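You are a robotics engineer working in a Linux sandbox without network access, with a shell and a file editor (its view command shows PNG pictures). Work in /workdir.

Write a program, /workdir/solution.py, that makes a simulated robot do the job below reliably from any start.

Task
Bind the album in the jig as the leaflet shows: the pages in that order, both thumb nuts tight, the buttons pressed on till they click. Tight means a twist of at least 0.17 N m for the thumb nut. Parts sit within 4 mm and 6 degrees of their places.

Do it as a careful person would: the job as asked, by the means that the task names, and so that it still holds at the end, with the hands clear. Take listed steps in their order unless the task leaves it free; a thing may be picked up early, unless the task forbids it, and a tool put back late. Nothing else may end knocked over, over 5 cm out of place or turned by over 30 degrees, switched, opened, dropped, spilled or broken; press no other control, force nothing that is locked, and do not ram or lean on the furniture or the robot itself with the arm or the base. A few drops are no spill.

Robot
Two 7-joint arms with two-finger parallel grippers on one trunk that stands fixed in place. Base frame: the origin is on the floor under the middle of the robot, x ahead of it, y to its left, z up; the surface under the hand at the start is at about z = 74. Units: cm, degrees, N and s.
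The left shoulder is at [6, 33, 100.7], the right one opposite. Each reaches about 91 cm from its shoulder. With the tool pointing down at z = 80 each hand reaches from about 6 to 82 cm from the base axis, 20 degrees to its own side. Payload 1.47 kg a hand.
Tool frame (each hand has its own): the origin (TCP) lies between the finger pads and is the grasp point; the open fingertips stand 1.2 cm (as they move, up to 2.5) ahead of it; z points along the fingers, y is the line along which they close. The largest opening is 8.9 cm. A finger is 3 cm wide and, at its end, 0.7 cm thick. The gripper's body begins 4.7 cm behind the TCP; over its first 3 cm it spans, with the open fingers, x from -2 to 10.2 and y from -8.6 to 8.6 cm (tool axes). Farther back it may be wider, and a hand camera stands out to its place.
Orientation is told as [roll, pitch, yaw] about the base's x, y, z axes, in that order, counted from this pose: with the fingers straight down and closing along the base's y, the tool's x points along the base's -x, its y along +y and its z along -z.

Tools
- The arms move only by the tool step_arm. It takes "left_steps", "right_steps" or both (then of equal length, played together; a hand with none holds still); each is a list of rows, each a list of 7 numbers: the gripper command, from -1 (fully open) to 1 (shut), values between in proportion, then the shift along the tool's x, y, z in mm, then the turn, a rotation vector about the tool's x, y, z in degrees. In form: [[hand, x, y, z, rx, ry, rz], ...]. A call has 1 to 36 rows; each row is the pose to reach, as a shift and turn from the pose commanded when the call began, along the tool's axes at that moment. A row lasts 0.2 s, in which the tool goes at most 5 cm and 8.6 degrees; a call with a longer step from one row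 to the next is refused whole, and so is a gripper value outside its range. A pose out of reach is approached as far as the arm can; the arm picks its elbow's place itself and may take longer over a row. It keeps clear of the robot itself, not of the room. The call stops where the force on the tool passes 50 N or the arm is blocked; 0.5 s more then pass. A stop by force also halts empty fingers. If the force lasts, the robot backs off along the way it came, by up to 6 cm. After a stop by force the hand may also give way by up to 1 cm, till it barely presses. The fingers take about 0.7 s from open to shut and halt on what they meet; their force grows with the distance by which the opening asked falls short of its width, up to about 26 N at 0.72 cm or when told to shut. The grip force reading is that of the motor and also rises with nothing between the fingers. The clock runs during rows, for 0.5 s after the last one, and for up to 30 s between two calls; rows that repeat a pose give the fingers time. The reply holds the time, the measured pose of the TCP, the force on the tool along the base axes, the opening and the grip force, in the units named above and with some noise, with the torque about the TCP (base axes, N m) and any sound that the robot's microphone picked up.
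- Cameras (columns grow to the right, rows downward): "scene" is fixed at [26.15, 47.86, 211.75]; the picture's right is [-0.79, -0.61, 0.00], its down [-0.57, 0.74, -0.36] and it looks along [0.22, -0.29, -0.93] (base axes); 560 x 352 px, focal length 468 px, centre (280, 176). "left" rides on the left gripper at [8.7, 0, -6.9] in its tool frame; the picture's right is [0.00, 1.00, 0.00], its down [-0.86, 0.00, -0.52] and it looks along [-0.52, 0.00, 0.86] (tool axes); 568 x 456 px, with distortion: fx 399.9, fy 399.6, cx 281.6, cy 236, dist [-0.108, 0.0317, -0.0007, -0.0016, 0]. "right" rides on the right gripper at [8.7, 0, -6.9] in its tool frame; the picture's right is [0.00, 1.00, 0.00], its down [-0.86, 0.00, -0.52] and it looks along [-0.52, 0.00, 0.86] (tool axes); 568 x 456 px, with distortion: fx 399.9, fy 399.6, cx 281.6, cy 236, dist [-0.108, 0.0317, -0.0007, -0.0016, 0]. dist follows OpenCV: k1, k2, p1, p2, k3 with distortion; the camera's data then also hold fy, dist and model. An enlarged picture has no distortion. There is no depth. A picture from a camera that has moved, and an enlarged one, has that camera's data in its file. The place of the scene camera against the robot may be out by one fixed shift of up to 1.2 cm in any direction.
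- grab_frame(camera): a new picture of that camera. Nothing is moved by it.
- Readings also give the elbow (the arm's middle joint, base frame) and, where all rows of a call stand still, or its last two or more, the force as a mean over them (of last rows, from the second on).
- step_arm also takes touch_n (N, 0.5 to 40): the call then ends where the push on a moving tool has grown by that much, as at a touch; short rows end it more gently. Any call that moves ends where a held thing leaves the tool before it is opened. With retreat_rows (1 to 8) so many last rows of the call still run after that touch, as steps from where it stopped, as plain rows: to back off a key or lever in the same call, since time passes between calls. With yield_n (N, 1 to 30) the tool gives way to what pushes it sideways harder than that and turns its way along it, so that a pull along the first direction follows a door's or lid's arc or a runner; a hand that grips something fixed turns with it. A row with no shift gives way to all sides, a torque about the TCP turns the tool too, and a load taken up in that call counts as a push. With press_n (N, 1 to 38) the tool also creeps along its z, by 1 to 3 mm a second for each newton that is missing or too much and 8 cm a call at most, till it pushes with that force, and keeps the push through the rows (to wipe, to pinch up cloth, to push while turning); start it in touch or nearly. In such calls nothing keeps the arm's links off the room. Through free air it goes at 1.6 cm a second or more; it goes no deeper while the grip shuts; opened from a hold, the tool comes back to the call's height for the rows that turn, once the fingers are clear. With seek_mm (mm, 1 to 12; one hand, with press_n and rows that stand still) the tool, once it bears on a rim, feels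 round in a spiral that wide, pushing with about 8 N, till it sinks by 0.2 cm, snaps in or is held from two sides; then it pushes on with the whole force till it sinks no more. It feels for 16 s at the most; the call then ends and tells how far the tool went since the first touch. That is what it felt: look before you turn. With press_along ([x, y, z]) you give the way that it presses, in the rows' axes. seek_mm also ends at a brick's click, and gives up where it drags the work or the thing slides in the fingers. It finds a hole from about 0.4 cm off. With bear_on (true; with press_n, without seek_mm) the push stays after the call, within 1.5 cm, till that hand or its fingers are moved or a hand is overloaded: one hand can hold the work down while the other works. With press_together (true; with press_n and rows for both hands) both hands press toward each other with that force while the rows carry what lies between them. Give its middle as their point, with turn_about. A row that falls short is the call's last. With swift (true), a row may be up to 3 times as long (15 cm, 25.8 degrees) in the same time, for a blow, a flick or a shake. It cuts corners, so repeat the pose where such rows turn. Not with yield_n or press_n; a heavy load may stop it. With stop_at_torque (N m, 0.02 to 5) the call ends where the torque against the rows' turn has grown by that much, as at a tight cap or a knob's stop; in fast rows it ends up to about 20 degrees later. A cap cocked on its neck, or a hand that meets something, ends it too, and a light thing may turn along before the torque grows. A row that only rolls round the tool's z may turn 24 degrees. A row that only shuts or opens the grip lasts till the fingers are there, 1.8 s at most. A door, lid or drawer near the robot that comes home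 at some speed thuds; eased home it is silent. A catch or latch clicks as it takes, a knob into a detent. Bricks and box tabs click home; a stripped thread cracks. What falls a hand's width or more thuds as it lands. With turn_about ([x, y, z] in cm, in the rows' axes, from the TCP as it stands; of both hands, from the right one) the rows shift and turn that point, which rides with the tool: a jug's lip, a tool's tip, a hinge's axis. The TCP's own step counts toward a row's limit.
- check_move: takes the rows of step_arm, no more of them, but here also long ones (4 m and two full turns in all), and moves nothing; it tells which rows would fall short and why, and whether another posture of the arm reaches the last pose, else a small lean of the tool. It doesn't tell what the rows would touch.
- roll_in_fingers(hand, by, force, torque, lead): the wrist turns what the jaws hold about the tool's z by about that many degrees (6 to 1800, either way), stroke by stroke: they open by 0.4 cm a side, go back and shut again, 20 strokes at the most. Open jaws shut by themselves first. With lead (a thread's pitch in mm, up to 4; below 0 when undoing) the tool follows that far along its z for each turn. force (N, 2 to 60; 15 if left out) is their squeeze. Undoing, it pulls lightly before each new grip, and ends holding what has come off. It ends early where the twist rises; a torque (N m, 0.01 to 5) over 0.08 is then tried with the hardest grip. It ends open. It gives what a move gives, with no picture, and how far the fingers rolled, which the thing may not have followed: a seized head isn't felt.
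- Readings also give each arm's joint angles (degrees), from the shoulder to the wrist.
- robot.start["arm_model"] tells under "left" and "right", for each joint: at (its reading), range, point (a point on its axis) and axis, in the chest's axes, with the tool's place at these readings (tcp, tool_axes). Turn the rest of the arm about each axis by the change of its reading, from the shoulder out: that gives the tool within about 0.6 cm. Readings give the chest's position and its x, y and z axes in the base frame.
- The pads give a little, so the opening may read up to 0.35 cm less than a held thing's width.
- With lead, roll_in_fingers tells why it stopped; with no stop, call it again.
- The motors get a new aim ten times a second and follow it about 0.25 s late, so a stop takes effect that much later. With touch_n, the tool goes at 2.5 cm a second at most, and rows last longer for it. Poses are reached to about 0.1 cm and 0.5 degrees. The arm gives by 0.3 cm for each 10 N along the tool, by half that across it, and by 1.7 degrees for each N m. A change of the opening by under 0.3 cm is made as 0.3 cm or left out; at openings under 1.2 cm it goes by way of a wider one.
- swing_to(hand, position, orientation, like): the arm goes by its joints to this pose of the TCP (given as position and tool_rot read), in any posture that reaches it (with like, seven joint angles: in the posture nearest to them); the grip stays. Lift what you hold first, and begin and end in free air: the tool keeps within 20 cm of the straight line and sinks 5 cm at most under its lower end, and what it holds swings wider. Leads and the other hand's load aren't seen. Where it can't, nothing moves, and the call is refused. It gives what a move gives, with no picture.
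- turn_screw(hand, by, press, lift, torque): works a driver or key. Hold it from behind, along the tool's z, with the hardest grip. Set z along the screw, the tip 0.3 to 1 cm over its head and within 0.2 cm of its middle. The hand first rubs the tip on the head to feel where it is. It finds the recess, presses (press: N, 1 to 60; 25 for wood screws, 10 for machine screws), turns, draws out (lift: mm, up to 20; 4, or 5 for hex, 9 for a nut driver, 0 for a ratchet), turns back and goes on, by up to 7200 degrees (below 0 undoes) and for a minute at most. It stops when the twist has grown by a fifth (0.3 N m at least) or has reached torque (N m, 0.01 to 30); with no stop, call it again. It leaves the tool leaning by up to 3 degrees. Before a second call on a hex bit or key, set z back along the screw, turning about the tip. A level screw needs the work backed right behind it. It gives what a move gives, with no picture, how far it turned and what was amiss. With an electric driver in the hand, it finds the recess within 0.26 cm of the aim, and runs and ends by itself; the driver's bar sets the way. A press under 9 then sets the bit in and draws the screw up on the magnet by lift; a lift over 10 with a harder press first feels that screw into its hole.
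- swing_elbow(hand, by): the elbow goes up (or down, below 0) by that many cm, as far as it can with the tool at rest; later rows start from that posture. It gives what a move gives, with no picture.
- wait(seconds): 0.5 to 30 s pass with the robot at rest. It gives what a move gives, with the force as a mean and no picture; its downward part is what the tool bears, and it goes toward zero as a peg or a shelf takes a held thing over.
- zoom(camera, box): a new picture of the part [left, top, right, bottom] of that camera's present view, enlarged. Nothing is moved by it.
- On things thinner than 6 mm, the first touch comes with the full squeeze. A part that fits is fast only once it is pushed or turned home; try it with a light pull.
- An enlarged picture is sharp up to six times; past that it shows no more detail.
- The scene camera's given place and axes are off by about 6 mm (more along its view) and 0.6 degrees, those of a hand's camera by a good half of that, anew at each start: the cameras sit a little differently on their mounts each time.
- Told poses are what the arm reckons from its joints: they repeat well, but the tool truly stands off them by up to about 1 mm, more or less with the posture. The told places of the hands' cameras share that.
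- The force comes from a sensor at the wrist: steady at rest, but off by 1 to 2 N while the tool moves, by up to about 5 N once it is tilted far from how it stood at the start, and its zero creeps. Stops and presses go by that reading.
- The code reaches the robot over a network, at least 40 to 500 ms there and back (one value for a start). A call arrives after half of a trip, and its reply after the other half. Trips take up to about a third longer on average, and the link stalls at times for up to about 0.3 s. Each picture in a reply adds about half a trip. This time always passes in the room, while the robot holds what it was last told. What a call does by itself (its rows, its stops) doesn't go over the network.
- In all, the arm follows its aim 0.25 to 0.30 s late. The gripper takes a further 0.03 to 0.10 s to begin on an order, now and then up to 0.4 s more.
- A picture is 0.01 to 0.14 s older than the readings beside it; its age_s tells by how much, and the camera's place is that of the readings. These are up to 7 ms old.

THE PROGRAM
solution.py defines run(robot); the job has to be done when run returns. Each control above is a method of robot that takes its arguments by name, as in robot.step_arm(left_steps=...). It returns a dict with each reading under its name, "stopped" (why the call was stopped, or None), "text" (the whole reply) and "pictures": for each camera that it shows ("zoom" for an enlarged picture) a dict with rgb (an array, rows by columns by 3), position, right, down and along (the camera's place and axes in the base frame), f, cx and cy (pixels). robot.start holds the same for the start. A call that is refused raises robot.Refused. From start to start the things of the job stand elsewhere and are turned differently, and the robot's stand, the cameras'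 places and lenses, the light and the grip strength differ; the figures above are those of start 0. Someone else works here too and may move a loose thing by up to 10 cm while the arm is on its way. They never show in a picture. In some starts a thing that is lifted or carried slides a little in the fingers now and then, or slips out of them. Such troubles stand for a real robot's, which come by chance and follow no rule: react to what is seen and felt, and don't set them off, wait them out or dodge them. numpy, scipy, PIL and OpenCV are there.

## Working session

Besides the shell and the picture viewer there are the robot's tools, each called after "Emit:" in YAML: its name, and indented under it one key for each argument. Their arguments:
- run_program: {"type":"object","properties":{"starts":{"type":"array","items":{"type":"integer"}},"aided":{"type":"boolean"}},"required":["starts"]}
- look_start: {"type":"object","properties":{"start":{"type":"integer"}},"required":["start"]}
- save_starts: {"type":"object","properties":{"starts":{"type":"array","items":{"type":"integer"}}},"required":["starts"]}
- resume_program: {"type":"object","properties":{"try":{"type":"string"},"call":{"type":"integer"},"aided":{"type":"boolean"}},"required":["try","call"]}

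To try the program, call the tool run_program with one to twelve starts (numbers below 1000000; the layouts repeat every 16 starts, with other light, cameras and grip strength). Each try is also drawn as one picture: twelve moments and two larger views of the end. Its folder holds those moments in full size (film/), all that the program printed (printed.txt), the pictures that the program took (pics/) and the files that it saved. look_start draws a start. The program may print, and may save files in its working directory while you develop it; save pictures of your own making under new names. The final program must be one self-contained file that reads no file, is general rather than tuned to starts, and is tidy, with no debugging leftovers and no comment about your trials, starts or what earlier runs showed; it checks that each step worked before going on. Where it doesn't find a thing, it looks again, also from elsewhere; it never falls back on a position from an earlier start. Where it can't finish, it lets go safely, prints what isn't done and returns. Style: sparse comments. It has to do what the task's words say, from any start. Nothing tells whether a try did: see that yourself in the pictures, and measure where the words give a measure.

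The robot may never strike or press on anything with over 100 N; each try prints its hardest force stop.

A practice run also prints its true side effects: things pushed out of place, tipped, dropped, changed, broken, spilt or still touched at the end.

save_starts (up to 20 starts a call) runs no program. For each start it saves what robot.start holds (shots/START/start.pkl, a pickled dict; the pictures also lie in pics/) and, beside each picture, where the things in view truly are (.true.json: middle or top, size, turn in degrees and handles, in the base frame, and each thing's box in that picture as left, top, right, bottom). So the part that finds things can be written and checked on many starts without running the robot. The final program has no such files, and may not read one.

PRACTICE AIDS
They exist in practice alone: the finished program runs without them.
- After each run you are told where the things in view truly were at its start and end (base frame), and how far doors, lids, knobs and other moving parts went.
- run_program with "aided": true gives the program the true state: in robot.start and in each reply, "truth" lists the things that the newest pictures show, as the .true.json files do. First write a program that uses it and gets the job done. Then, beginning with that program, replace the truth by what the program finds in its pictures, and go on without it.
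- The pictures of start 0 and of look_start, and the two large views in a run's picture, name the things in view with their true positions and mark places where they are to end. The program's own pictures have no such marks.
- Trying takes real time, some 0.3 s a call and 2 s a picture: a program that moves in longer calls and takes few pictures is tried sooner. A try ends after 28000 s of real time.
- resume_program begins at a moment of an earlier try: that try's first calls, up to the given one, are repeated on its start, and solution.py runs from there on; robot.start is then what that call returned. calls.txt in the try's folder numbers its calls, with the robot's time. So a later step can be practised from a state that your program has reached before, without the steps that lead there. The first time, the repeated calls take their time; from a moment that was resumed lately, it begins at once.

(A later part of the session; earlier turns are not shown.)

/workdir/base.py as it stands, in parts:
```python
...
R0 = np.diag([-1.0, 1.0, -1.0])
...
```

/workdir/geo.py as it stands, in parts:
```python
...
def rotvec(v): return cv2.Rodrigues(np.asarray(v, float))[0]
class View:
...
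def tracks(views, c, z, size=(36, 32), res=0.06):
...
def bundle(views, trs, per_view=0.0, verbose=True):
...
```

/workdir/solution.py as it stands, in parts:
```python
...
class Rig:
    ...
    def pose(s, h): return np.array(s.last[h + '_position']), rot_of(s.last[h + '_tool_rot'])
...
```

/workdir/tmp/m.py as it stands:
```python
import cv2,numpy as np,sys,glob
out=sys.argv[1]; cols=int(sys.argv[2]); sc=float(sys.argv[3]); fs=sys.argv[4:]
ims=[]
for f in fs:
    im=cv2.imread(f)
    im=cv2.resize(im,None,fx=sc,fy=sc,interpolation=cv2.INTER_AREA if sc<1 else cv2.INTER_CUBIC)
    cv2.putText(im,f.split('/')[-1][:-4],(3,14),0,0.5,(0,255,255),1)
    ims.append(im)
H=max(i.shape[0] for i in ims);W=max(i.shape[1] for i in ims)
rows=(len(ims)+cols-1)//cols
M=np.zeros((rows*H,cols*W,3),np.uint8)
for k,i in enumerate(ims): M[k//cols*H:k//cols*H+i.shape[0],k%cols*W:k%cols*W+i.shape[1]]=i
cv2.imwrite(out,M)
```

```bash
cd /workdir; cat > tmp/t3.py <<'E'
import sys; sys.path.insert(0,'.')
from geo import *
P=pickle.load(open('runs/005_start7/pics.pkl','rb'))
for tag,c in (('calL',(60,36)),('calR',(60,-19))):
    Q=[p for p in P if p['tag']==tag]
    V=[View(p) for p in Q]
    tr=tracks(V,c,75.1)
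    pickle.dump(tr,open(f'tmp/{tag}.pkl','wb'))
    for a in (0,1,-1,2):
        V=[View(p) for p in Q]
        Rm=np.array([[0,1,0],[-.856,0,-.517],[-.517,0,.856]]).T; u,_,vt=np.linalg.svd(Rm); Rm=u@vt
        for v,p in zip(V,Q):
            t,R=p['tool']
            C1=t+R@np.array([8.68,0,-6.87]); R1=R@Rm
            v.C0=v.C0+a*(C1-v.C0); v.R0=v.R0@rotvec(a*Rot.from_matrix(v.R0.T@R1).as_rotvec())
        print(tag,'blend to tcp',a)
        x,Pts,W=bundle(V,tr,0.05,verbose=False)
        e=x[6:].reshape(-1,6)
        print(np.round(x[:3]*10,2),np.round(np.degrees(x[3:6]),2),'rms mm',np.round(np.sqrt((e[:,:3]**2).mean(0))*10,2),'deg',np.round(np.degrees(np.sqrt((e[:,3:]**2).mean(0))),3))
E
python3 tmp/t3.py
```

```text
calL blend to tcp 0
[-1.61  0.79  4.2 ] [-0.33 -0.1   0.02] rms mm [0.75 1.01 0.18] deg [0.066 0.057 0.035]
calL blend to tcp 1
[-1.68  1.32  4.29] [-0.31 -0.09  0.06] rms mm [0.71 1.07 0.3 ] deg [0.071 0.044 0.027]
calL blend to tcp -1
[-1.52  0.33  4.06] [-0.35 -0.11 -0.02] rms mm [0.82 0.92 0.19] deg [0.06  0.072 0.055]
calL blend to tcp 2
[-1.73  2.06  4.21] [-0.3  -0.08  0.11] rms mm [0.68 1.05 0.41] deg [0.07  0.033 0.04 ]
calR blend to tcp 0
[-1.97  0.15  2.33] [-0.13 -0.09 -0.13] rms mm [0.21 0.11 0.48] deg [0.012 0.019 0.038]
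calR blend to tcp 1
[-2.16  0.91  2.33] [-0.14 -0.06 -0.17] rms mm [0.26 0.09 0.49] deg [0.008 0.022 0.056]
calR blend to tcp -1
[-1.77 -0.6   2.35] [-0.12 -0.12 -0.1 ] rms mm [0.29 0.16 0.55] deg [0.019 0.024 0.053]
calR blend to tcp 2
[-2.36  1.68  2.37] [-0.15 -0.03 -0.2 ] rms mm [0.39 0.12 0.56] deg [0.013 0.03  0.088]
```

```bash
cd /workdir; mkdir -p src data; cat > src/a_head.py <<'E'
"""Binds the post-bound album in its jig. Lengths are in cm, angles in degrees, poses are 4 x 4."""
import cv2
import numpy as np
from scipy import fft, ndimage
from scipy.optimize import least_squares
from scipy.spatial.transform import Rotation

DOWN = np.diag([-1.0, 1.0, -1.0, 1.0])


# Poses

def shift(x=0.0, y=0.0, z=0.0):
    T = np.eye(4)
    T[:3, 3] = x, y, z
    return T


def turn(x=0.0, y=0.0, z=0.0):
    T = np.eye(4)
    T[:3, :3] = cv2.Rodrigues(np.radians(np.array([x, y, z], float)))[0]
    return T


def flat(x, y, z, yaw=0.0):
    return shift(x, y, z) @ turn(z=yaw)


def nudged(T, d):
    """T shifted by d[:3] and turned about its own origin by d[3:], both along the base axes."""
    return shift(*(T[:3, 3] + d[:3])) @ turn(*d[3:]) @ shift(*-T[:3, 3]) @ T


def offset(A, B):
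    """The d for which nudged(A, d) is B."""
    spin = Rotation.from_matrix(B[:3, :3] @ A[:3, :3].T).as_rotvec(degrees=True)
    return np.r_[B[:3, 3] - A[:3, 3], spin]


def apply(T, points):
    return np.asarray(points, float) @ T[:3, :3].T + T[:3, 3]


def inv(T):
    return np.linalg.inv(T)


def wrap(angle, period=360.0):
    return (angle + period / 2) % period - period / 2


def yaw_of(T):
    return np.degrees(np.arctan2(T[1, 0] - T[0, 1], T[0, 0] + T[1, 1]))


def tilt_of(T):
    return np.degrees(np.arccos(np.clip(T[2, 2], -1, 1)))


def lean_of(T):
    return offset(flat(0, 0, 0, yaw_of(T)), T)[3:]


def gap(A, B):
    return np.hypot(*(A[:2, 3] - B[:2, 3]))


def fingertip(opening):
    """How far the fingertips stand ahead of the TCP."""
    return np.sqrt(5.25 ** 2 - (opening / 2 - 1) ** 2) - 2.72
E
cat > src/c_arm.py <<'E'


# Arms

class Slipped(Exception):
    """The held part has left the fingers."""


class Arm:
    def __init__(self, robot, side):
        self.robot, self.side = robot, side
        self.read(robot.start)
        self.aim = self.pose
        self.span = self.width
        self.opening = self.span
        self.holding = False
        picture = robot.start['pictures'][side]
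        camera = shift(*picture['position'])
        axes = np.array([picture['right'], picture['down'], picture['along']]).T
        camera[:3, :3] = Rotation.from_matrix(axes).as_matrix()
        self.mount = inv(self.pose) @ camera
        model = robot.start['arm_model'][side]
        points, tcp = np.array(model['point']), np.array(model['tcp'])
        axis = np.array(model['tool_axes'])[2]
        self.shoulder = np.array(robot.start['chest position']) + points[0] @ np.array(robot.start['chest axes'])
        self.length = np.linalg.norm(points[3] - points[0]) + np.linalg.norm(points[4] - points[3])
        self.wrist = abs((tcp - points[4]) @ axis), np.linalg.norm(np.cross(tcp - points[4], axis))
        self.sense = np.sign(np.dot(model['axis'][6], -axis))

    def read(self, reply):
        rotation = np.eye(4)
        rotation[:3, :3] = Rotation.from_euler('xyz', reply[self.side + '_tool_rot'], degrees=True).as_matrix()
        self.pose = shift(*reply[self.side + '_position']) @ rotation @ DOWN
        self.width = reply[self.side + '_width']
        self.force = np.array(reply[self.side + '_ft_force'])
        self.joints = reply[self.side + '_joint angles']
        self.reply = reply
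        return reply

    def slack(self, T):
        """How much of the arm's length is left over at this pose."""
        v = T[:3, 3] - self.wrist[0] * T[:3, 2] - self.shoulder
        along = v @ T[:3, 2]
        return self.length - np.hypot(along, np.linalg.norm(v - along * T[:3, 2]) - self.wrist[1])

    def bearing(self, T):
        return np.degrees(np.arctan2(T[1, 3] - self.shoulder[1], T[0, 3] - self.shoulder[0]))

    def winding(self, T):
        """About the angle of the last joint at this pose."""
        return wrap(yaw_of(T @ DOWN) - self.bearing(T) - 180)

    def within_reach(self, T, slack=0.6):
        towards = turn(z=self.bearing(T))[:3, 0]
        for _ in range(200):
            if self.slack(T) >= slack:
                break
            T = shift(*(-0.2 * towards)) @ T
        return T

    def line(self, A, B, step, spin):
        a, b = A @ DOWN, B @ DOWN
        d = B[:3, 3] - A[:3, 3]
        lean = lean_of(b) - lean_of(a)
        n = int(np.ceil(max(np.linalg.norm(d) / step, (abs(spin) + np.linalg.norm(lean)) / 8.0, 1)))
        return [shift(*(A[:3, 3] + d * k)) @ turn(*(lean_of(a) + lean * k)) @ turn(z=yaw_of(a) + spin * k) @ DOWN
                for k in np.arange(1, n + 1) / n]

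    def spin_to(self, A, B):
        """The turn from A to B that keeps the last joint off its ends."""
        joint = self.sense * self.joints[6]
        now = joint + wrap(self.winding(A) - joint)
        short = wrap(self.winding(B) - now)
        if abs(now + short) < 190 and abs(short) < 45:
            return wrap(yaw_of(B @ DOWN) - yaw_of(A @ DOWN))
        return self.winding(B) - now + self.bearing(B) - self.bearing(A)

    def play(self, poses, **options):
        grip = float(np.clip(1 - 2 * self.opening / self.span, -1, 1))
        for first in range(0, len(poses), 20):
            part = poses[first:first + 20]
            rows = [[grip] + (offset(np.eye(4), inv(self.aim) @ T) * [10, 10, 10, 1, 1, 1]).tolist() for T in part]
            reply = self.read(self.robot.step_arm(**{self.side + '_steps': rows}, **options))
            self.aim = part[-1]
            miss = np.abs(offset(self.aim, self.pose))
            if reply['stopped'] or 'press_n' in options or miss[:3].max() > 0.35 or miss[3:].max() > 1.5:
                self.aim = self.pose
            if reply['stopped']:
                break
        return reply

    def go(self, T, step=3.5, **options):
        spin = wrap(yaw_of(T @ DOWN) - yaw_of(self.aim @ DOWN))
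        return self.play(self.line(self.aim, T, step, spin), **options)

    def set_opening(self, opening):
        self.opening = opening
        return self.play([self.aim])

    def travel(self, T, height):
        """Up to the height, across and down to T."""
        over = [self.within_reach(shift(z=max(0, height - P[2, 3])) @ P) for P in (self.aim, T)]
        poses = self.line(self.aim, over[0], 3.5, 0) if over[0][2, 3] > self.aim[2, 3] else []
        start = poses[-1] if poses else self.aim
        poses += self.line(start, over[1], 4.0, self.spin_to(start, over[1]))
        self.play(poses + self.line(over[1], T, 3.0, 0))

    def look(self):
        picture = self.robot.grab_frame(camera=self.side)['pictures'][self.side]
        return View(picture, self.pose, self.mount, self.width)
E
cat > tmp/exp.py <<'E'
import pickle
class View:
    def __init__(s, pic, tool, mount, width): s.d = dict(pic=pic, tool=tool, mount=mount, width=width)
def run(robot):
    L, R = Arm(robot, 'left'), Arm(robot, 'right')
    print(L.shoulder, L.length, L.wrist, L.sense, R.shoulder, R.length, R.wrist, R.sense)
    def err(a, T, tag):
        print(tag, a.reply['time_s'], np.round(offset(T, a.pose) * [10,10,10,1,1,1], 1), 'slack %.1f w %.0f' % (a.slack(T), a.winding(T)), a.joints, a.reply['stopped'])
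    R.travel(flat(40, -35, 98, -90) @ DOWN, 98)
    for x, y, yaw in ((58, 8, -90), (63, 9, -10), (63, 9, -22), (77.6, 32.8, -90), (78.2, 32.8, 90)):
        T = flat(x, y, 90, yaw) @ DOWN
        L.travel(L.within_reach(T), 92); err(L, L.within_reach(T), 'travel')
        for z in (84, 83, 82.5, 81.5, 80):
            T = flat(x, y, z, yaw) @ DOWN
            L.go(T, step=0.5); err(L, T, '   z%.1f' % z)
    L.travel(flat(40, 45, 98, -90) @ DOWN, 98)
    for x, y, yaw in ((58, 8, -90), (63, 9, 0), (76.6, -19, -90)):
        T = flat(x, y, 90, yaw) @ DOWN
        R.travel(R.within_reach(T), 92); err(R, R.within_reach(T), 'travel')
        for z in (84, 83, 82.5, 81.5, 80):
            T = flat(x, y, z, yaw) @ DOWN
            R.go(T, step=0.5); err(R, T, '   z%.1f' % z)
E
cat src/a_head.py src/c_arm.py tmp/exp.py > solution.py
```

```text
(no output)
```

Emit:
run_program:
  starts: [7]
  aided: true

```text
start 7: the program ran to its end; ended at 121 s after 57 calls; force stops 0; side effects: none; picture: runs/007_start7/film.png
truly, at the start (base frame, cm): binding jig middle [59.0, 8.5, 74.7], turned -90.0 degrees; brown back cover middle [60.6, 42.1, 77.8], turned -90.0 degrees; spacer strip middle [49.1, 27.6, 75.5], turned 0.0 degrees; yellow album page middle [50.4, -22.8, 75.1], turned -90.0 degrees; spacer strip middle [54.9, 27.7, 75.5], turned 0.0 degrees; teal album page middle [50.0, 42.0, 75.1], turned -90.0 degrees; spacer strip middle [60.7, 27.7, 75.5], turned 0.0 degrees; red album page middle [71.2, 42.2, 75.1], turned -90.0 degrees; spacer strip middle [66.5, 27.7, 75.5], turned 0.0 degrees; blue album page middle [71.6, -22.8, 75.1], turned -90.0 degrees; spacer strip middle [72.3, 27.8, 75.5], turned 0.0 degrees; purple front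 cover middle [61.0, -22.8, 75.1], turned -90.0 degrees; thumb nut middle [49.5, -8.5, 75.2], turned 90.0 degrees; thumb nut middle [55.5, -8.5, 75.2], turned 90.0 degrees; pink snap button middle [67.0, -8.5, 75.6], turned 90.0 degrees; green snap button middle [62.0, -8.5, 75.6], turned 90.0 degrees
truly, at the end (base frame, cm): binding jig middle [59.0, 8.5, 74.7], turned -90.0 degrees; brown back cover middle [60.6, 42.1, 77.8], turned -90.0 degrees; spacer strip middle [49.1, 27.6, 75.5], turned 0.0 degrees; yellow album page middle [50.4, -22.8, 75.1], turned -90.0 degrees; spacer strip middle [54.9, 27.7, 75.5], turned 0.0 degrees; teal album page middle [50.0, 42.0, 75.1], turned -90.0 degrees; spacer strip middle [60.7, 27.7, 75.5], turned 0.0 degrees; red album page middle [71.2, 42.2, 75.1], turned -90.0 degrees; spacer strip middle [66.5, 27.7, 75.5], turned 0.0 degrees; blue album page middle [71.6, -22.8, 75.1], turned -90.0 degrees; spacer strip middle [72.3, 27.8, 75.5], turned 0.0 degrees; purple front cover middle [61.0, -22.8, 75.1], turned -90.0 degrees; thumb nut middle [49.5, -8.5, 75.2], turned 90.0 degrees; thumb nut middle [55.5, -8.5, 75.2], turned 90.0 degrees; pink snap button middle [67.0, -8.5, 75.6], turned 90.0 degrees; green snap button middle [62.0, -8.5, 75.6], turned 90.0 degrees
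 w -90 [0.5, 73.6, -2.1, 21.4, 2.2, 84.9, -90.1] None
   z83.0 74.6 [-1.1 -0.5  1.1 -0.1 -0.   0.2] slack -0.1 w -90 [0.6, 73.4, -2.2, 23.3, 2.3, 83.3, -90.1] None
   z82.5 75.5 [-0.6  0.   0.8 -0.2 -0.1  0.2] slack -0.0 w -90 [0.4, 71.6, -1.1, 27.3, 1.3, 81.0, -90.0] None
   z81.5 77.3 [-0.1 -0.8 -0.5 -0.1 -0.   0.2] slack 0.0 w -90 [0.3, 77.6, -1.1, 18.2, 1.2, 84.2, -89.9] None
   z80.0 78.5 [-0.4 -0.6  0.  -0.1 -0.   0.2] slack 0.2 w -90 [0.4, 71.4, -0.7, 31.9, 0.8, 76.6, -89.9] None
travel 89.0 [-0.3  0.1 -0.5 -0.1  0.2 -0. ] slack 4.6 w 52 [54.3, 45.7, -26.8, 65.8, 19.7, 73.0, -61.2] None
   z84.0 92.0 [-0.2  0.3 -0.2  0.   0.1 -0.1] slack 5.7 w 52 [55.3, 49.0, -27.0, 70.6, 22.2, 65.6, -62.8] None
   z83.0 93.0 [ 0.3  0.3  0.3  0.   0.1 -0.1] slack 5.9 w 52 [55.2, 49.7, -26.7, 71.0, 22.4, 64.4, -62.9] None
   z82.5 93.8 [ 0.2 -0.1  0.2  0.   0.1 -0.1] slack 5.9 w 52 [55.1, 50.0, -26.5, 71.3, 22.5, 63.9, -62.9] None
   z81.5 94.8 [ 0.   0.3  0.4  0.   0.1 -0.1] slack 6.0 w 52 [55.0, 50.6, -26.1, 71.8, 22.6, 62.7, -63.0] None
   z80.0 96.0 [ 0.4  0.   0.3  0.   0.1 -0.1] slack 6.2 w 52 [54.8, 51.7, -25.6, 72.3, 22.9, 61.0, -63.3] None
travel 100.8 [ 0.5  0.5  1.9  0.  -0.3  0. ] slack 0.8 w 144 [39.9, 58.1, -9.2, 40.0, 7.7, 82.1, -146.1] None
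   z84.0 104.8 [ 0.4  0.3  0.5 -0.1 -0.2 -0. ] slack 1.2 w 144 [41.4, 61.2, -11.9, 44.8, 10.6, 74.7, -147.3] None
   z83.0 105.9 [ 0.   0.2  0.1  0.  -0.3  0. ] slack 1.3 w 144 [41.4, 61.2, -11.7, 46.3, 10.5, 73.0, -147.3] None
   z82.5 106.7 [-0.1  0.  -0.3 -0.1 -0.2 -0. ] slack 1.4 w 144 [41.4, 61.5, -11.6, 46.8, 10.5, 72.4, -147.3] None
   z81.5 107.8 [-0.7 -0.2 -0.5 -0.1 -0.2 -0. ] slack 1.5 w 144 [41.5, 61.7, -11.4, 48.0, 10.5, 70.9, -147.4] None
   z80.0 109.0 [-0.1  0.1  0.4  0.  -0.2  0. ] slack 1.6 w 144 [41.5, 62.7, -11.1, 48.6, 10.4, 69.3, -147.4] None
travel 113.4 [ 0.2 -0.2  0.  -0.   0.1  0. ] slack 0.6 w 79 [19.3, 61.2, -24.4, 36.8, 21.4, 84.8, -85.1] None
   z84.0 116.7 [-0.3  0.2 -0.6  0.   0.   0. ] slack 0.0 w 79 [15.9, 72.6, -22.0, 24.7, 21.0, 84.4, -83.1] None
   z83.0 117.8 [0.2 0.3 0.  0.  0.  0. ] slack 0.2 w 79 [17.6, 71.6, -25.2, 29.0, 24.1, 82.0, -84.5] None
   z82.5 118.6 [ 0.   0.3 -0.4 -0.   0.1  0. ] slack 0.2 w 79 [17.7, 71.9, -25.1, 29.3, 24.1, 81.5, -84.5] None
   z81.5 119.6 [ 0.1  0.3  1.  -0.   0.1  0.1] slack 0.3 w 79 [18.2, 71.6, -25.1, 31.4, 24.1, 79.8, -84.9] None
   z80.0 120.8 [ 0.3  0.4 -0.1 -0.   0.1  0. ] slack 0.4 w 79 [18.7, 71.8, -24.9, 33.8, 24.2, 77.3, -85.3] None
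```

```bash
cd /workdir; head -32 runs/007_start7/printed.txt | cut -c1-170
```

```text
[  6.0068  32.9924 100.7   ] 64.87929902857786 (np.float64(24.684693), np.float64(7.595495952678531)) 1.0 [  6.0332 -33.0076 100.7   ] 64.87846611571732 (np.float64(24.67
travel 11.5 [-0.3 -0.4 -0.3  0.1 -0.  -0.1] slack 12.9 w 116 [45.2, 25.6, -23.2, 96.4, 11.2, 60.4, 108.4] None
   z84.0 14.5 [ 0.  -0.7  0.2  0.1 -0.  -0.1] slack 14.2 w 116 [44.3, 30.2, -21.6, 99.9, 13.4, 52.5, 107.0] None
   z83.0 15.5 [-0.5 -0.5 -0.2  0.1  0.1 -0.1] slack 14.3 w 116 [44.1, 31.0, -21.3, 100.4, 13.8, 51.2, 106.7] None
   z82.5 16.3 [-0.2 -0.6  0.1  0.1 -0.  -0.1] slack 14.4 w 116 [44.0, 31.5, -21.2, 100.6, 14.0, 50.6, 106.6] None
   z81.5 17.2 [-0.4 -0.4  0.   0.2  0.1 -0.2] slack 14.5 w 116 [43.8, 32.5, -20.9, 100.8, 14.4, 49.5, 106.3] None
   z80.0 18.4 [-0.6 -0.4 -0.1  0.1  0.1 -0.1] slack 14.6 w 116 [43.4, 33.9, -20.3, 101.2, 15.1, 47.7, 105.9] None
travel 28.8 [-0.2  0.1  0.3  0.1 -0.1 -0.1] slack 8.9 w -167 [8.6, 33.4, 19.1, 83.8, -11.6, 64.7, -160.4] None
   z84.0 31.8 [ 0.3 -0.4 -0.4  0.1 -0.1 -0.1] slack 10.1 w -167 [8.6, 37.5, 18.4, 87.6, -13.4, 57.0, -159.3] None
   z83.0 32.8 [ 0.  -0.1  0.   0.1 -0.1 -0.1] slack 10.2 w -167 [8.7, 38.2, 18.3, 88.0, -13.7, 55.8, -159.1] None
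   z82.5 33.6 [ 0.1 -0.5  0.2  0.1 -0.1 -0.1] slack 10.3 w -167 [8.7, 38.6, 18.2, 88.2, -13.9, 55.3, -158.9] None
   z81.5 34.6 [ 0.1 -0.6  0.1  0.1 -0.1 -0.1] slack 10.4 w -167 [8.8, 39.5, 18.0, 88.6, -14.2, 54.1, -158.7] None
   z80.0 35.8 [ 0.  -0.7 -0.1  0.1 -0.1  0. ] slack 10.5 w -167 [9.0, 40.9, 17.8, 88.9, -14.7, 52.4, -158.4] None
travel 37.9 [-0.2 -0.1  0.5 -0.1 -0.2 -0. ] slack 8.9 w -179 [5.9, 33.9, 22.6, 83.7, -13.7, 64.9, -171.2] None
   z84.0 40.9 [-0.4 -0.4 -0.8 -0.  -0.1 -0. ] slack 10.1 w -179 [7.6, 37.7, 19.8, 87.7, -14.2, 57.1, -170.7] None
   z83.0 41.9 [-0.2 -0.5 -0.3 -0.  -0.1 -0. ] slack 10.2 w -179 [7.7, 38.4, 19.6, 88.1, -14.6, 55.8, -170.5] None
   z82.5 42.7 [-0.3 -0.6  0.5 -0.  -0.1 -0. ] slack 10.3 w -179 [7.7, 38.8, 19.5, 88.3, -14.7, 55.3, -170.4] None
   z81.5 43.7 [-0.3 -0.2 -0.3 -0.  -0.1 -0. ] slack 10.4 w -179 [7.7, 39.7, 19.3, 88.7, -15.1, 54.1, -170.2] None
   z80.0 44.9 [-0.1 -0.3 -0.5 -0.  -0.1 -0. ] slack 10.5 w -179 [7.9, 41.1, 19.0, 89.0, -15.7, 52.4, -169.8] None
travel 55.3 [-0.  -0.2  0.1 -0.   0.1  0. ] slack 0.7 w 90 [9.3, 60.3, -26.0, 38.8, 22.5, 84.2, 83.3] None
   z84.0 58.5 [ 0.4 -0.2  0.2  0.   0.  -0.1] slack 0.4 w 90 [7.5, 68.3, -24.5, 33.5, 22.9, 80.9, 84.0] None
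   z83.0 59.5 [ 0.2 -0.6 -0.3  0.   0.1 -0.1] slack 0.5 w 90 [8.0, 68.2, -24.5, 35.5, 23.0, 79.2, 83.7] None
   z82.5 60.3 [ 0.  -0.5  0.1  0.   0.1 -0.1] slack 0.6 w 90 [8.1, 68.3, -24.4, 36.3, 23.1, 78.5, 83.6] None
   z81.5 61.3 [ 0.   0.4 -0.2  0.   0.1 -0.1] slack 0.6 w 90 [8.4, 68.4, -24.4, 37.8, 23.1, 76.9, 83.3] None
   z80.0 62.5 [-0.3 -0.9  0.3  0.   0.1 -0.1] slack 0.8 w 90 [8.9, 68.7, -24.2, 39.7, 23.3, 74.8, 83.0] None
travel 70.1 [ 0.8 -0.7  1.3 -0.1 -0.1  0.2] slack 0.7 w -90 [1.0, 58.1, -2.3, 39.6, 2.1, 82.2, -90.3] None
   z84.0 73.4 [-1.4 -0.1  0.8 -0.1 -0.2  0.2] slack -0.2 w -90 [0.5, 73.6, -2.1, 21.4, 2.2, 84.9, -90.1] None
   z83.0 74.6 [-1.1 -0.5  1.1 -0.1 -0.   0.2] slack -0.1 w -90 [0.6, 73.4, -2.2, 23.3, 2.3, 83.3, -90.1] None
   z82.5 75.5 [-0.6  0.   0.8 -0.2 -0.1  0.2] slack -0.0 w -90 [0.4, 71.6, -1.1, 27.3, 1.3, 81.0, -90.0] None
   z81.5 77.3 [-0.1 -0.8 -0.5 -0.1 -0.   0.2] slack 0.0 w -90 [0.3, 77.6, -1.1, 18.2, 1.2, 84.2, -89.9] None
   z80.0 78.5 [-0.4 -0.6  0.  -0.1 -0.   0.2] slack 0.2 w -90 [0.4, 71.4, -0.7, 31.9, 0.8, 76.6, -89.9] None
travel 89.0 [-0.3  0.1 -0.5 -0.1  0.2 -0. ] slack 4.6 w 52 [54.3, 45.7, -26.8, 65.8, 19.7, 73.0, -61.2] None
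```

```bash
cd /workdir; python3 - <<'E'
s=open('src/c_arm.py').read()
old=s[s.index("    def line(self"):s.index("    def spin_to")]
new='''    def line(self, A, B, step, spin):
        a, b = A @ DOWN, B @ DOWN
        d = B[:3, 3] - A[:3, 3]
        lean = lean_of(b) - lean_of(a)
        n = int(np.ceil(max(np.linalg.norm(d) / step, (abs(spin) + np.linalg.norm(lean)) / 8.0, 1)))
        return [shift(*(A[:3, 3] + d * k)) @ turn(*(lean_of(a) + lean * k)) @ turn(z=yaw_of(a) + spin * k) @ DOWN
                for k in np.arange(1, n + 1) / n]

'''
s=s.replace(old,new)
open('src/c_arm.py','w').write(s)
E
cat > tmp/exp.py <<'E'
import pickle, time
class View:
    def __init__(s, pic, tool, mount, width): s.d = dict(pic=pic, tool=tool, mount=mount, width=width)
def run(robot):
    t0 = time.time()
    L, R = Arm(robot, 'left'), Arm(robot, 'right')
    truth = robot.start['truth']
    things = truth if isinstance(truth, list) else truth.get('things', truth)
    out = []
    def shot(a, tag):
        d = a.look().d; d['tag'] = tag; d['side'] = a.side; out.append(d)
    def at(name): return [t for t in things if t['name'] == name]
    def over(a, c, yaw, z, pitch=0, ahead=None):
        T = flat(c[0], c[1], z, yaw) @ DOWN @ turn(y=pitch)
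        cam = T @ a.mount
        hit = cam[:3, 3] + cam[:3, 2] * (75 - cam[2, 3]) / cam[2, 2]
        T = shift(c[0] - hit[0], c[1] - hit[1]) @ T
        a.travel(a.within_reach(T), 90)
    over(L, (60, 8), 0, 98, 12); shot(L, 'survey')
    j = at('binding jig')[0]
    over(L, j['centre'], 0, 88); shot(L, 'jig')
    over(L, (62, 34), 90, 98, 12); shot(L, 'survey')
    c = at('brown back cover')[0]['centre']
    for yaw in (90, 180, 270):
        over(L, c, yaw, 91); shot(L, 'cal')
    over(R, (60, -18), 0, 98, 12); shot(R, 'survey')
    c = at('purple front cover')[0]['centre']
    for yaw in (270, 180, 90):
        over(R, c, yaw, 91); shot(R, 'cal')
    for n in at('thumb nut'):
        over(R, n['centre'], 90, 85); shot(R, 'nut')
    n = max(at('thumb nut'), key=lambda t: t['tilt'])
    over(R, n['centre'], 0, 85, -10); shot(R, 'nut')
    robot.zoom(camera='right', box=[202, 170, 362, 300])
    over(R, at('pink snap button')[0]['centre'], 0, 85); shot(R, 'button')
    pickle.dump(dict(views=out, truth=things), open('data.pkl', 'wb'))
    print(time.time() - t0)
E
cat src/a_head.py src/c_arm.py tmp/exp.py > solution.py
```

```text
(no output)
```

Emit:
run_program:
  starts: [0,5,9,11,13,18]
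  aided: true

```text
start 0: the program ran to its end; ended at 50 s after 30 calls; force stops 0; side effects: none; picture: runs/008_start0/film.png
truly, at the start (base frame, cm): binding jig middle [63.3, 12.7, 74.7], turned -4.0 degrees; brown back cover middle [66.0, 47.2, 77.8], turned -90.0 degrees; spacer strip middle [54.4, 32.8, 75.5], turned 0.0 degrees; yellow album page middle [55.4, -17.8, 75.1], turned -90.0 degrees; spacer strip middle [60.2, 32.8, 75.5], turned 0.0 degrees; teal album page middle [55.4, 47.2, 75.1], turned -90.0 degrees; spacer strip middle [66.0, 32.8, 75.5], turned 0.0 degrees; red album page middle [76.6, 47.2, 75.1], turned -90.0 degrees; spacer strip middle [71.8, 32.8, 75.5], turned 0.0 degrees; blue album page middle [76.6, -17.8, 75.1], turned -90.0 degrees; spacer strip middle [77.6, 32.8, 75.5], turned 0.0 degrees; purple front cover middle [66.0, -17.8, 75.1], turned -90.0 degrees; thumb nut middle [55.3, -6.9, 75.2], turned -176.0 degrees; thumb nut middle [73.5, -7.2, 75.2], turned 88.0 degrees; pink snap button middle [72.0, -3.5, 75.6], turned 90.0 degrees; green snap button middle [67.0, -3.5, 75.6], turned 90.0 degrees
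truly, at the end (base frame, cm): binding jig middle [63.3, 12.7, 74.7], turned -4.0 degrees; brown back cover middle [66.0, 47.2, 77.8], turned -90.0 degrees; spacer strip middle [54.4, 32.8, 75.5], turned 0.0 degrees; yellow album page middle [55.4, -17.8, 75.1], turned -90.0 degrees; spacer strip middle [60.2, 32.8, 75.5], turned 0.0 degrees; teal album page middle [55.4, 47.2, 75.1], turned -90.0 degrees; spacer strip middle [66.0, 32.8, 75.5], turned 0.0 degrees; red album page middle [76.6, 47.2, 75.1], turned -90.0 degrees; spacer strip middle [71.8, 32.8, 75.5], turned 0.0 degrees; blue album page middle [76.6, -17.8, 75.1], turned -90.0 degrees; spacer strip middle [77.6, 32.8, 75.5], turned 0.0 degrees; purple front cover middle [66.0, -17.8, 75.1], turned -90.0 degrees; thumb nut middle [55.3, -6.9, 75.2], turned -176.0 degrees; thumb nut middle [73.5, -7.2, 75.2], turned 88.0 degrees; pink snap button middle [72.0, -3.5, 75.6], turned 90.0 degrees; green snap button middle [67.0, -3.5, 75.6], turned 90.0 degrees
74.4065887928009

start 5: the program ran to its end; ended at 55 s after 30 calls; force stops 0; side effects: none; picture: runs/008_start5/film.png
truly, at the start (base frame, cm): binding jig middle [59.0, 3.5, 74.7], turned -90.0 degrees; brown back cover middle [61.0, 37.2, 77.8], turned -90.0 degrees; spacer strip middle [49.4, 22.8, 75.5], turned 0.0 degrees; yellow album page middle [48.2, -28.1, 75.1], turned -93.0 degrees; spacer strip middle [55.2, 22.8, 75.5], turned 0.0 degrees; teal album page middle [50.4, 37.2, 75.1], turned -90.0 degrees; spacer strip middle [61.0, 22.8, 75.5], turned 0.0 degrees; red album page middle [71.6, 37.2, 75.1], turned -90.0 degrees; spacer strip middle [66.8, 22.8, 75.5], turned 0.0 degrees; blue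 album page middle [69.4, -29.4, 75.1], turned -93.0 degrees; spacer strip middle [72.6, 22.8, 75.5], turned 0.0 degrees; purple front cover middle [58.8, -28.7, 75.1], turned -93.0 degrees; thumb nut middle [65.0, -10.4, 74.9], turned 148.0 degrees; thumb nut middle [55.9, -9.8, 74.9], turned -81.0 degrees; pink snap button middle [65.6, -14.8, 75.6], turned 87.0 degrees; green snap button middle [60.6, -14.5, 75.6], turned 87.0 degrees
truly, at the end (base frame, cm): binding jig middle [59.0, 3.5, 74.7], turned -90.0 degrees; brown back cover middle [61.0, 37.2, 77.8], turned -90.0 degrees; spacer strip middle [49.4, 22.8, 75.5], turned 0.0 degrees; yellow album page middle [48.2, -28.1, 75.1], turned -93.0 degrees; spacer strip middle [55.2, 22.8, 75.5], turned 0.0 degrees; teal album page middle [50.4, 37.2, 75.1], turned -90.0 degrees; spacer strip middle [61.0, 22.8, 75.5], turned 0.0 degrees; red album page middle [71.6, 37.2, 75.1], turned -90.0 degrees; spacer strip middle [66.8, 22.8, 75.5], turned 0.0 degrees; blue album page middle [69.4, -29.4, 75.1], turned -93.0 degrees; spacer strip middle [72.6, 22.8, 75.5], turned 0.0 degrees; purple front cover middle [58.8, -28.7, 75.1], turned -93.0 degrees; thumb nut middle [65.0, -10.4, 74.9], turned 148.0 degrees; thumb nut middle [55.9, -9.8, 74.9], turned -81.0 degrees; pink snap button middle [65.6, -14.8, 75.6], turned 87.0 degrees; green snap button middle [60.6, -14.5, 75.6], turned 87.0 degrees
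72.15928673744202

start 9: the program ran to its end; ended at 56 s after 30 calls; force stops 0; side effects: none; picture: runs/008_start9/film.png
truly, at the start (base frame, cm): binding jig middle [62.9, 6.3, 74.7], turned 6.0 degrees; brown back cover middle [61.0, 42.2, 77.8], turned -90.0 degrees; spacer strip middle [49.4, 27.8, 75.5], turned 0.0 degrees; yellow album page middle [48.2, -23.6, 75.1], turned -94.0 degrees; spacer strip middle [55.2, 27.8, 75.5], turned 0.0 degrees; teal album page middle [50.4, 42.2, 75.1], turned -90.0 degrees; spacer strip middle [61.0, 27.8, 75.5], turned 0.0 degrees; red album page middle [71.6, 42.2, 75.1], turned -90.0 degrees; spacer strip middle [66.8, 27.8, 75.5], turned 0.0 degrees; blue album page middle [69.4, -24.9, 75.1], turned -94.0 degrees; spacer strip middle [72.6, 27.8, 75.5], turned 0.0 degrees; purple front cover middle [58.8, -24.2, 75.1], turned -94.0 degrees; thumb nut middle [48.2, -9.2, 75.2], turned 86.0 degrees; thumb nut middle [52.1, -13.1, 75.2], turned -112.0 degrees; pink snap button middle [65.7, -10.4, 75.6], turned 86.0 degrees; green snap button middle [60.7, -10.0, 75.6], turned 86.0 degrees
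truly, at the end (base frame, cm): binding jig middle [62.9, 6.3, 74.7], turned 6.0 degrees; brown back cover middle [61.0, 42.2, 77.8], turned -90.0 degrees; spacer strip middle [49.4, 27.8, 75.5], turned 0.0 degrees; yellow album page middle [48.2, -23.6, 75.1], turned -94.0 degrees; spacer strip middle [55.2, 27.8, 75.5], turned 0.0 degrees; teal album page middle [50.4, 42.2, 75.1], turned -90.0 degrees; spacer strip middle [61.0, 27.8, 75.5], turned 0.0 degrees; red album page middle [71.6, 42.2, 75.1], turned -90.0 degrees; spacer strip middle [66.8, 27.8, 75.5], turned 0.0 degrees; blue album page middle [69.4, -24.9, 75.1], turned -94.0 degrees; spacer strip middle [72.6, 27.8, 75.5], turned 0.0 degrees; purple front cover middle [58.8, -24.2, 75.1], turned -94.0 degrees; thumb nut middle [48.2, -9.2, 75.2], turned 86.0 degrees; thumb nut middle [52.1, -13.1, 75.2], turned -112.0 degrees; pink snap button middle [65.7, -10.4, 75.6], turned 86.0 degrees; green snap button middle [60.7, -10.0, 75.6], turned 86.0 degrees
75.00761437416077

start 11: the program ran to its end; ended at 46 s after 30 calls; force stops 0; side effects: none; picture: runs/008_start11/film.png
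truly, at the start (base frame, cm): binding jig middle [51.9, 7.7, 74.7], turned -18.0 degrees; brown back cover middle [61.0, 42.2, 77.8], turned -90.0 degrees; spacer strip middle [49.4, 27.8, 75.5], turned 0.0 degrees; yellow album page middle [50.4, -22.8, 75.1], turned -90.0 degrees; spacer strip middle [55.2, 27.8, 75.5], turned 0.0 degrees; teal album page middle [50.4, 42.2, 75.1], turned -90.0 degrees; spacer strip middle [61.0, 27.8, 75.5], turned 0.0 degrees; red album page middle [71.6, 42.2, 75.1], turned -90.0 degrees; spacer strip middle [66.8, 27.8, 75.5], turned 0.0 degrees; blue album page middle [71.6, -22.8, 75.1], turned -90.0 degrees; spacer strip middle [72.6, 27.8, 75.5], turned 0.0 degrees; purple front cover middle [61.0, -22.8, 75.1], turned -90.0 degrees; thumb nut middle [58.2, -10.2, 75.2], turned 69.0 degrees; thumb nut middle [55.2, -4.0, 74.9], turned 12.0 degrees; pink snap button middle [67.0, -8.5, 75.6], turned 90.0 degrees; green snap button middle [62.0, -8.5, 75.6], turned 90.0 degrees
truly, at the end (base frame, cm): binding jig middle [51.9, 7.7, 74.7], turned -18.0 degrees; brown back cover middle [61.0, 42.2, 77.8], turned -90.0 degrees; spacer strip middle [49.4, 27.8, 75.5], turned 0.0 degrees; yellow album page middle [50.4, -22.8, 75.1], turned -90.0 degrees; spacer strip middle [55.2, 27.8, 75.5], turned 0.0 degrees; teal album page middle [50.4, 42.2, 75.1], turned -90.0 degrees; spacer strip middle [61.0, 27.8, 75.5], turned 0.0 degrees; red album page middle [71.6, 42.2, 75.1], turned -90.0 degrees; spacer strip middle [66.8, 27.8, 75.5], turned 0.0 degrees; blue album page middle [71.6, -22.8, 75.1], turned -90.0 degrees; spacer strip middle [72.6, 27.8, 75.5], turned 0.0 degrees; purple front cover middle [61.0,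 -22.8, 75.1], turned -90.0 degrees; thumb nut middle [58.2, -10.2, 75.2], turned 69.0 degrees; thumb nut middle [55.2, -4.0, 74.9], turned 12.0 degrees; pink snap button middle [67.0, -8.5, 75.6], turned 90.0 degrees; green snap button middle [62.0, -8.5, 75.6], turned 90.0 degrees
68.82708859443665

start 13: the program ran to its end; ended at 43 s after 30 calls; force stops 0; side effects: none; picture: runs/008_start13/film.png
truly, at the start (base frame, cm): binding jig middle [62.7, 11.9, 74.7], turned -172.0 degrees; brown back cover middle [61.0, 42.2, 77.8], turned -90.0 degrees; spacer strip middle [49.4, 27.8, 75.5], turned 0.0 degrees; yellow album page middle [50.4, -22.8, 75.1], turned -90.0 degrees; spacer strip middle [55.2, 27.8, 75.5], turned 0.0 degrees; teal album page middle [50.4, 42.2, 75.1], turned -90.0 degrees; spacer strip middle [61.0, 27.8, 75.5], turned 0.0 degrees; red album page middle [71.6, 42.2, 75.1], turned -90.0 degrees; spacer strip middle [66.8, 27.8, 75.5], turned 0.0 degrees; blue album page middle [71.6, -22.8, 75.1], turned -90.0 degrees; spacer strip middle [72.6, 27.8, 75.5], turned 0.0 degrees; purple front cover middle [61.0, -22.8, 75.1], turned -90.0 degrees; thumb nut middle [64.2, -4.0, 74.9], turned -68.0 degrees; thumb nut middle [52.4, -3.9, 74.9], turned -140.0 degrees; pink snap button middle [67.0, -8.5, 75.6], turned 90.0 degrees; green snap button middle [62.0, -8.5, 75.6], turned 90.0 degrees
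truly, at the end (base frame, cm): binding jig middle [62.7, 11.9, 74.7], turned -172.0 degrees; brown back cover middle [61.0, 42.2, 77.8], turned -90.0 degrees; spacer strip middle [49.4, 27.8, 75.5], turned 0.0 degrees; yellow album page middle [50.4, -22.8, 75.1], turned -90.0 degrees; spacer strip middle [55.2, 27.8, 75.5], turned 0.0 degrees; teal album page middle [50.4, 42.2, 75.1], turned -90.0 degrees; spacer strip middle [61.0, 27.8, 75.5], turned 0.0 degrees; red album page middle [71.6, 42.2, 75.1], turned -90.0 degrees; spacer strip middle [66.8, 27.8, 75.5], turned 0.0 degrees; blue album page middle [71.6, -22.8, 75.1], turned -90.0 degrees; spacer strip middle [72.6, 27.8, 75.5], turned 0.0 degrees; purple front cover middle [61.0, -22.8, 75.1], turned -90.0 degrees; thumb nut middle [64.2, -4.0, 74.9], turned -68.0 degrees; thumb nut middle [52.4, -3.9, 74.9], turned -140.0 degrees; pink snap button middle [67.0, -8.5, 75.6], turned 90.0 degrees; green snap button middle [62.0, -8.5, 75.6], turned 90.0 degrees
64.78571081161499

start 18: the program ran to its end; ended at 46 s after 30 calls; force stops 0; side effects: none; picture: runs/008_start18/film.png
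truly, at the start (base frame, cm): binding jig middle [57.2, -0.8, 74.7], turned -87.0 degrees; brown back cover middle [66.0, 32.2, 77.8], turned -90.0 degrees; spacer strip middle [54.4, 17.8, 75.5], turned 0.0 degrees; yellow album page middle [54.4, -34.1, 75.1], turned -92.0 degrees; spacer strip middle [60.2, 17.8, 75.5], turned 0.0 degrees; teal album page middle [55.4, 32.2, 75.1], turned -90.0 degrees; spacer strip middle [66.0, 17.8, 75.5], turned 0.0 degrees; red album page middle [76.6, 32.2, 75.1], turned -90.0 degrees; spacer strip middle [71.8, 17.8, 75.5], turned 0.0 degrees; blue album page middle [75.6, -34.8, 75.1], turned -92.0 degrees; spacer strip middle [77.6, 17.8, 75.5], turned 0.0 degrees; purple front cover middle [65.0, -34.4, 75.1], turned -92.0 degrees; thumb nut middle [54.2, -14.2, 74.6], turned -144.0 degrees; thumb nut middle [71.6, -13.8, 74.6], turned 178.0 degrees; pink snap button middle [71.5, -20.3, 75.6], turned 88.0 degrees; green snap button middle [66.5, -20.2, 75.6], turned 88.0 degrees
truly, at the end (base frame, cm): binding jig middle [57.2, -0.8, 74.7], turned -87.0 degrees; brown back cover middle [66.0, 32.2, 77.8], turned -90.0 degrees; spacer strip middle [54.4, 17.8, 75.5], turned 0.0 degrees; yellow album page middle [54.4, -34.1, 75.1], turned -92.0 degrees; spacer strip middle [60.2, 17.8, 75.5], turned 0.0 degrees; teal album page middle [55.4, 32.2, 75.1], turned -90.0 degrees; spacer strip middle [66.0, 17.8, 75.5], turned 0.0 degrees; red album page middle [76.6, 32.2, 75.1], turned -90.0 degrees; spacer strip middle [71.8, 17.8, 75.5], turned 0.0 degrees; blue album page middle [75.6, -34.8, 75.1], turned -92.0 degrees; spacer strip middle [77.6, 17.8, 75.5], turned 0.0 degrees; purple front cover middle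 [65.0, -34.4, 75.1], turned -92.0 degrees; thumb nut middle [54.2, -14.2, 74.6], turned -144.0 degrees; thumb nut middle [71.6, -13.8, 74.6], turned 178.0 degrees; pink snap button middle [71.5, -20.3, 75.6], turned 88.0 degrees; green snap button middle [66.5, -20.2, 75.6], turned 88.0 degrees
70.140376329422
```

```bash
cd /workdir; ls runs
```

```text
002_start1
003_start2
004_start7
005_start7
006_start7
007_start7
008_start0
008_start11
008_start13
008_start18
008_start5
008_start9
```

```bash
cd /workdir; python3 tmp/m.py tmp/a.png 3 0.8 runs/008_start{5,11,13}/pics/*zoom.png; python3 - <<'E'
import pickle,cv2,numpy as np
d=pickle.load(open('runs/008_start5/data.pkl','rb'))
ims=[cv2.resize(v['pic']['rgb'][:,:,::-1],None,fx=.6,fy=.6,interpolation=cv2.INTER_AREA) for v in d['views']]
ims=[ims[i] for i in (0,1,2,3,6,7,10,13)]
a=np.vstack([np.hstack(ims[:4]),np.hstack(ims[4:])]); b=cv2.imread('tmp/a.png')
w=min(a.shape[1],b.shape[1])
cv2.imwrite('tmp/a.png',np.vstack([b[:,:w],a[:,:w]]))
print(len(d['truth']))
E
```

```text
16
```

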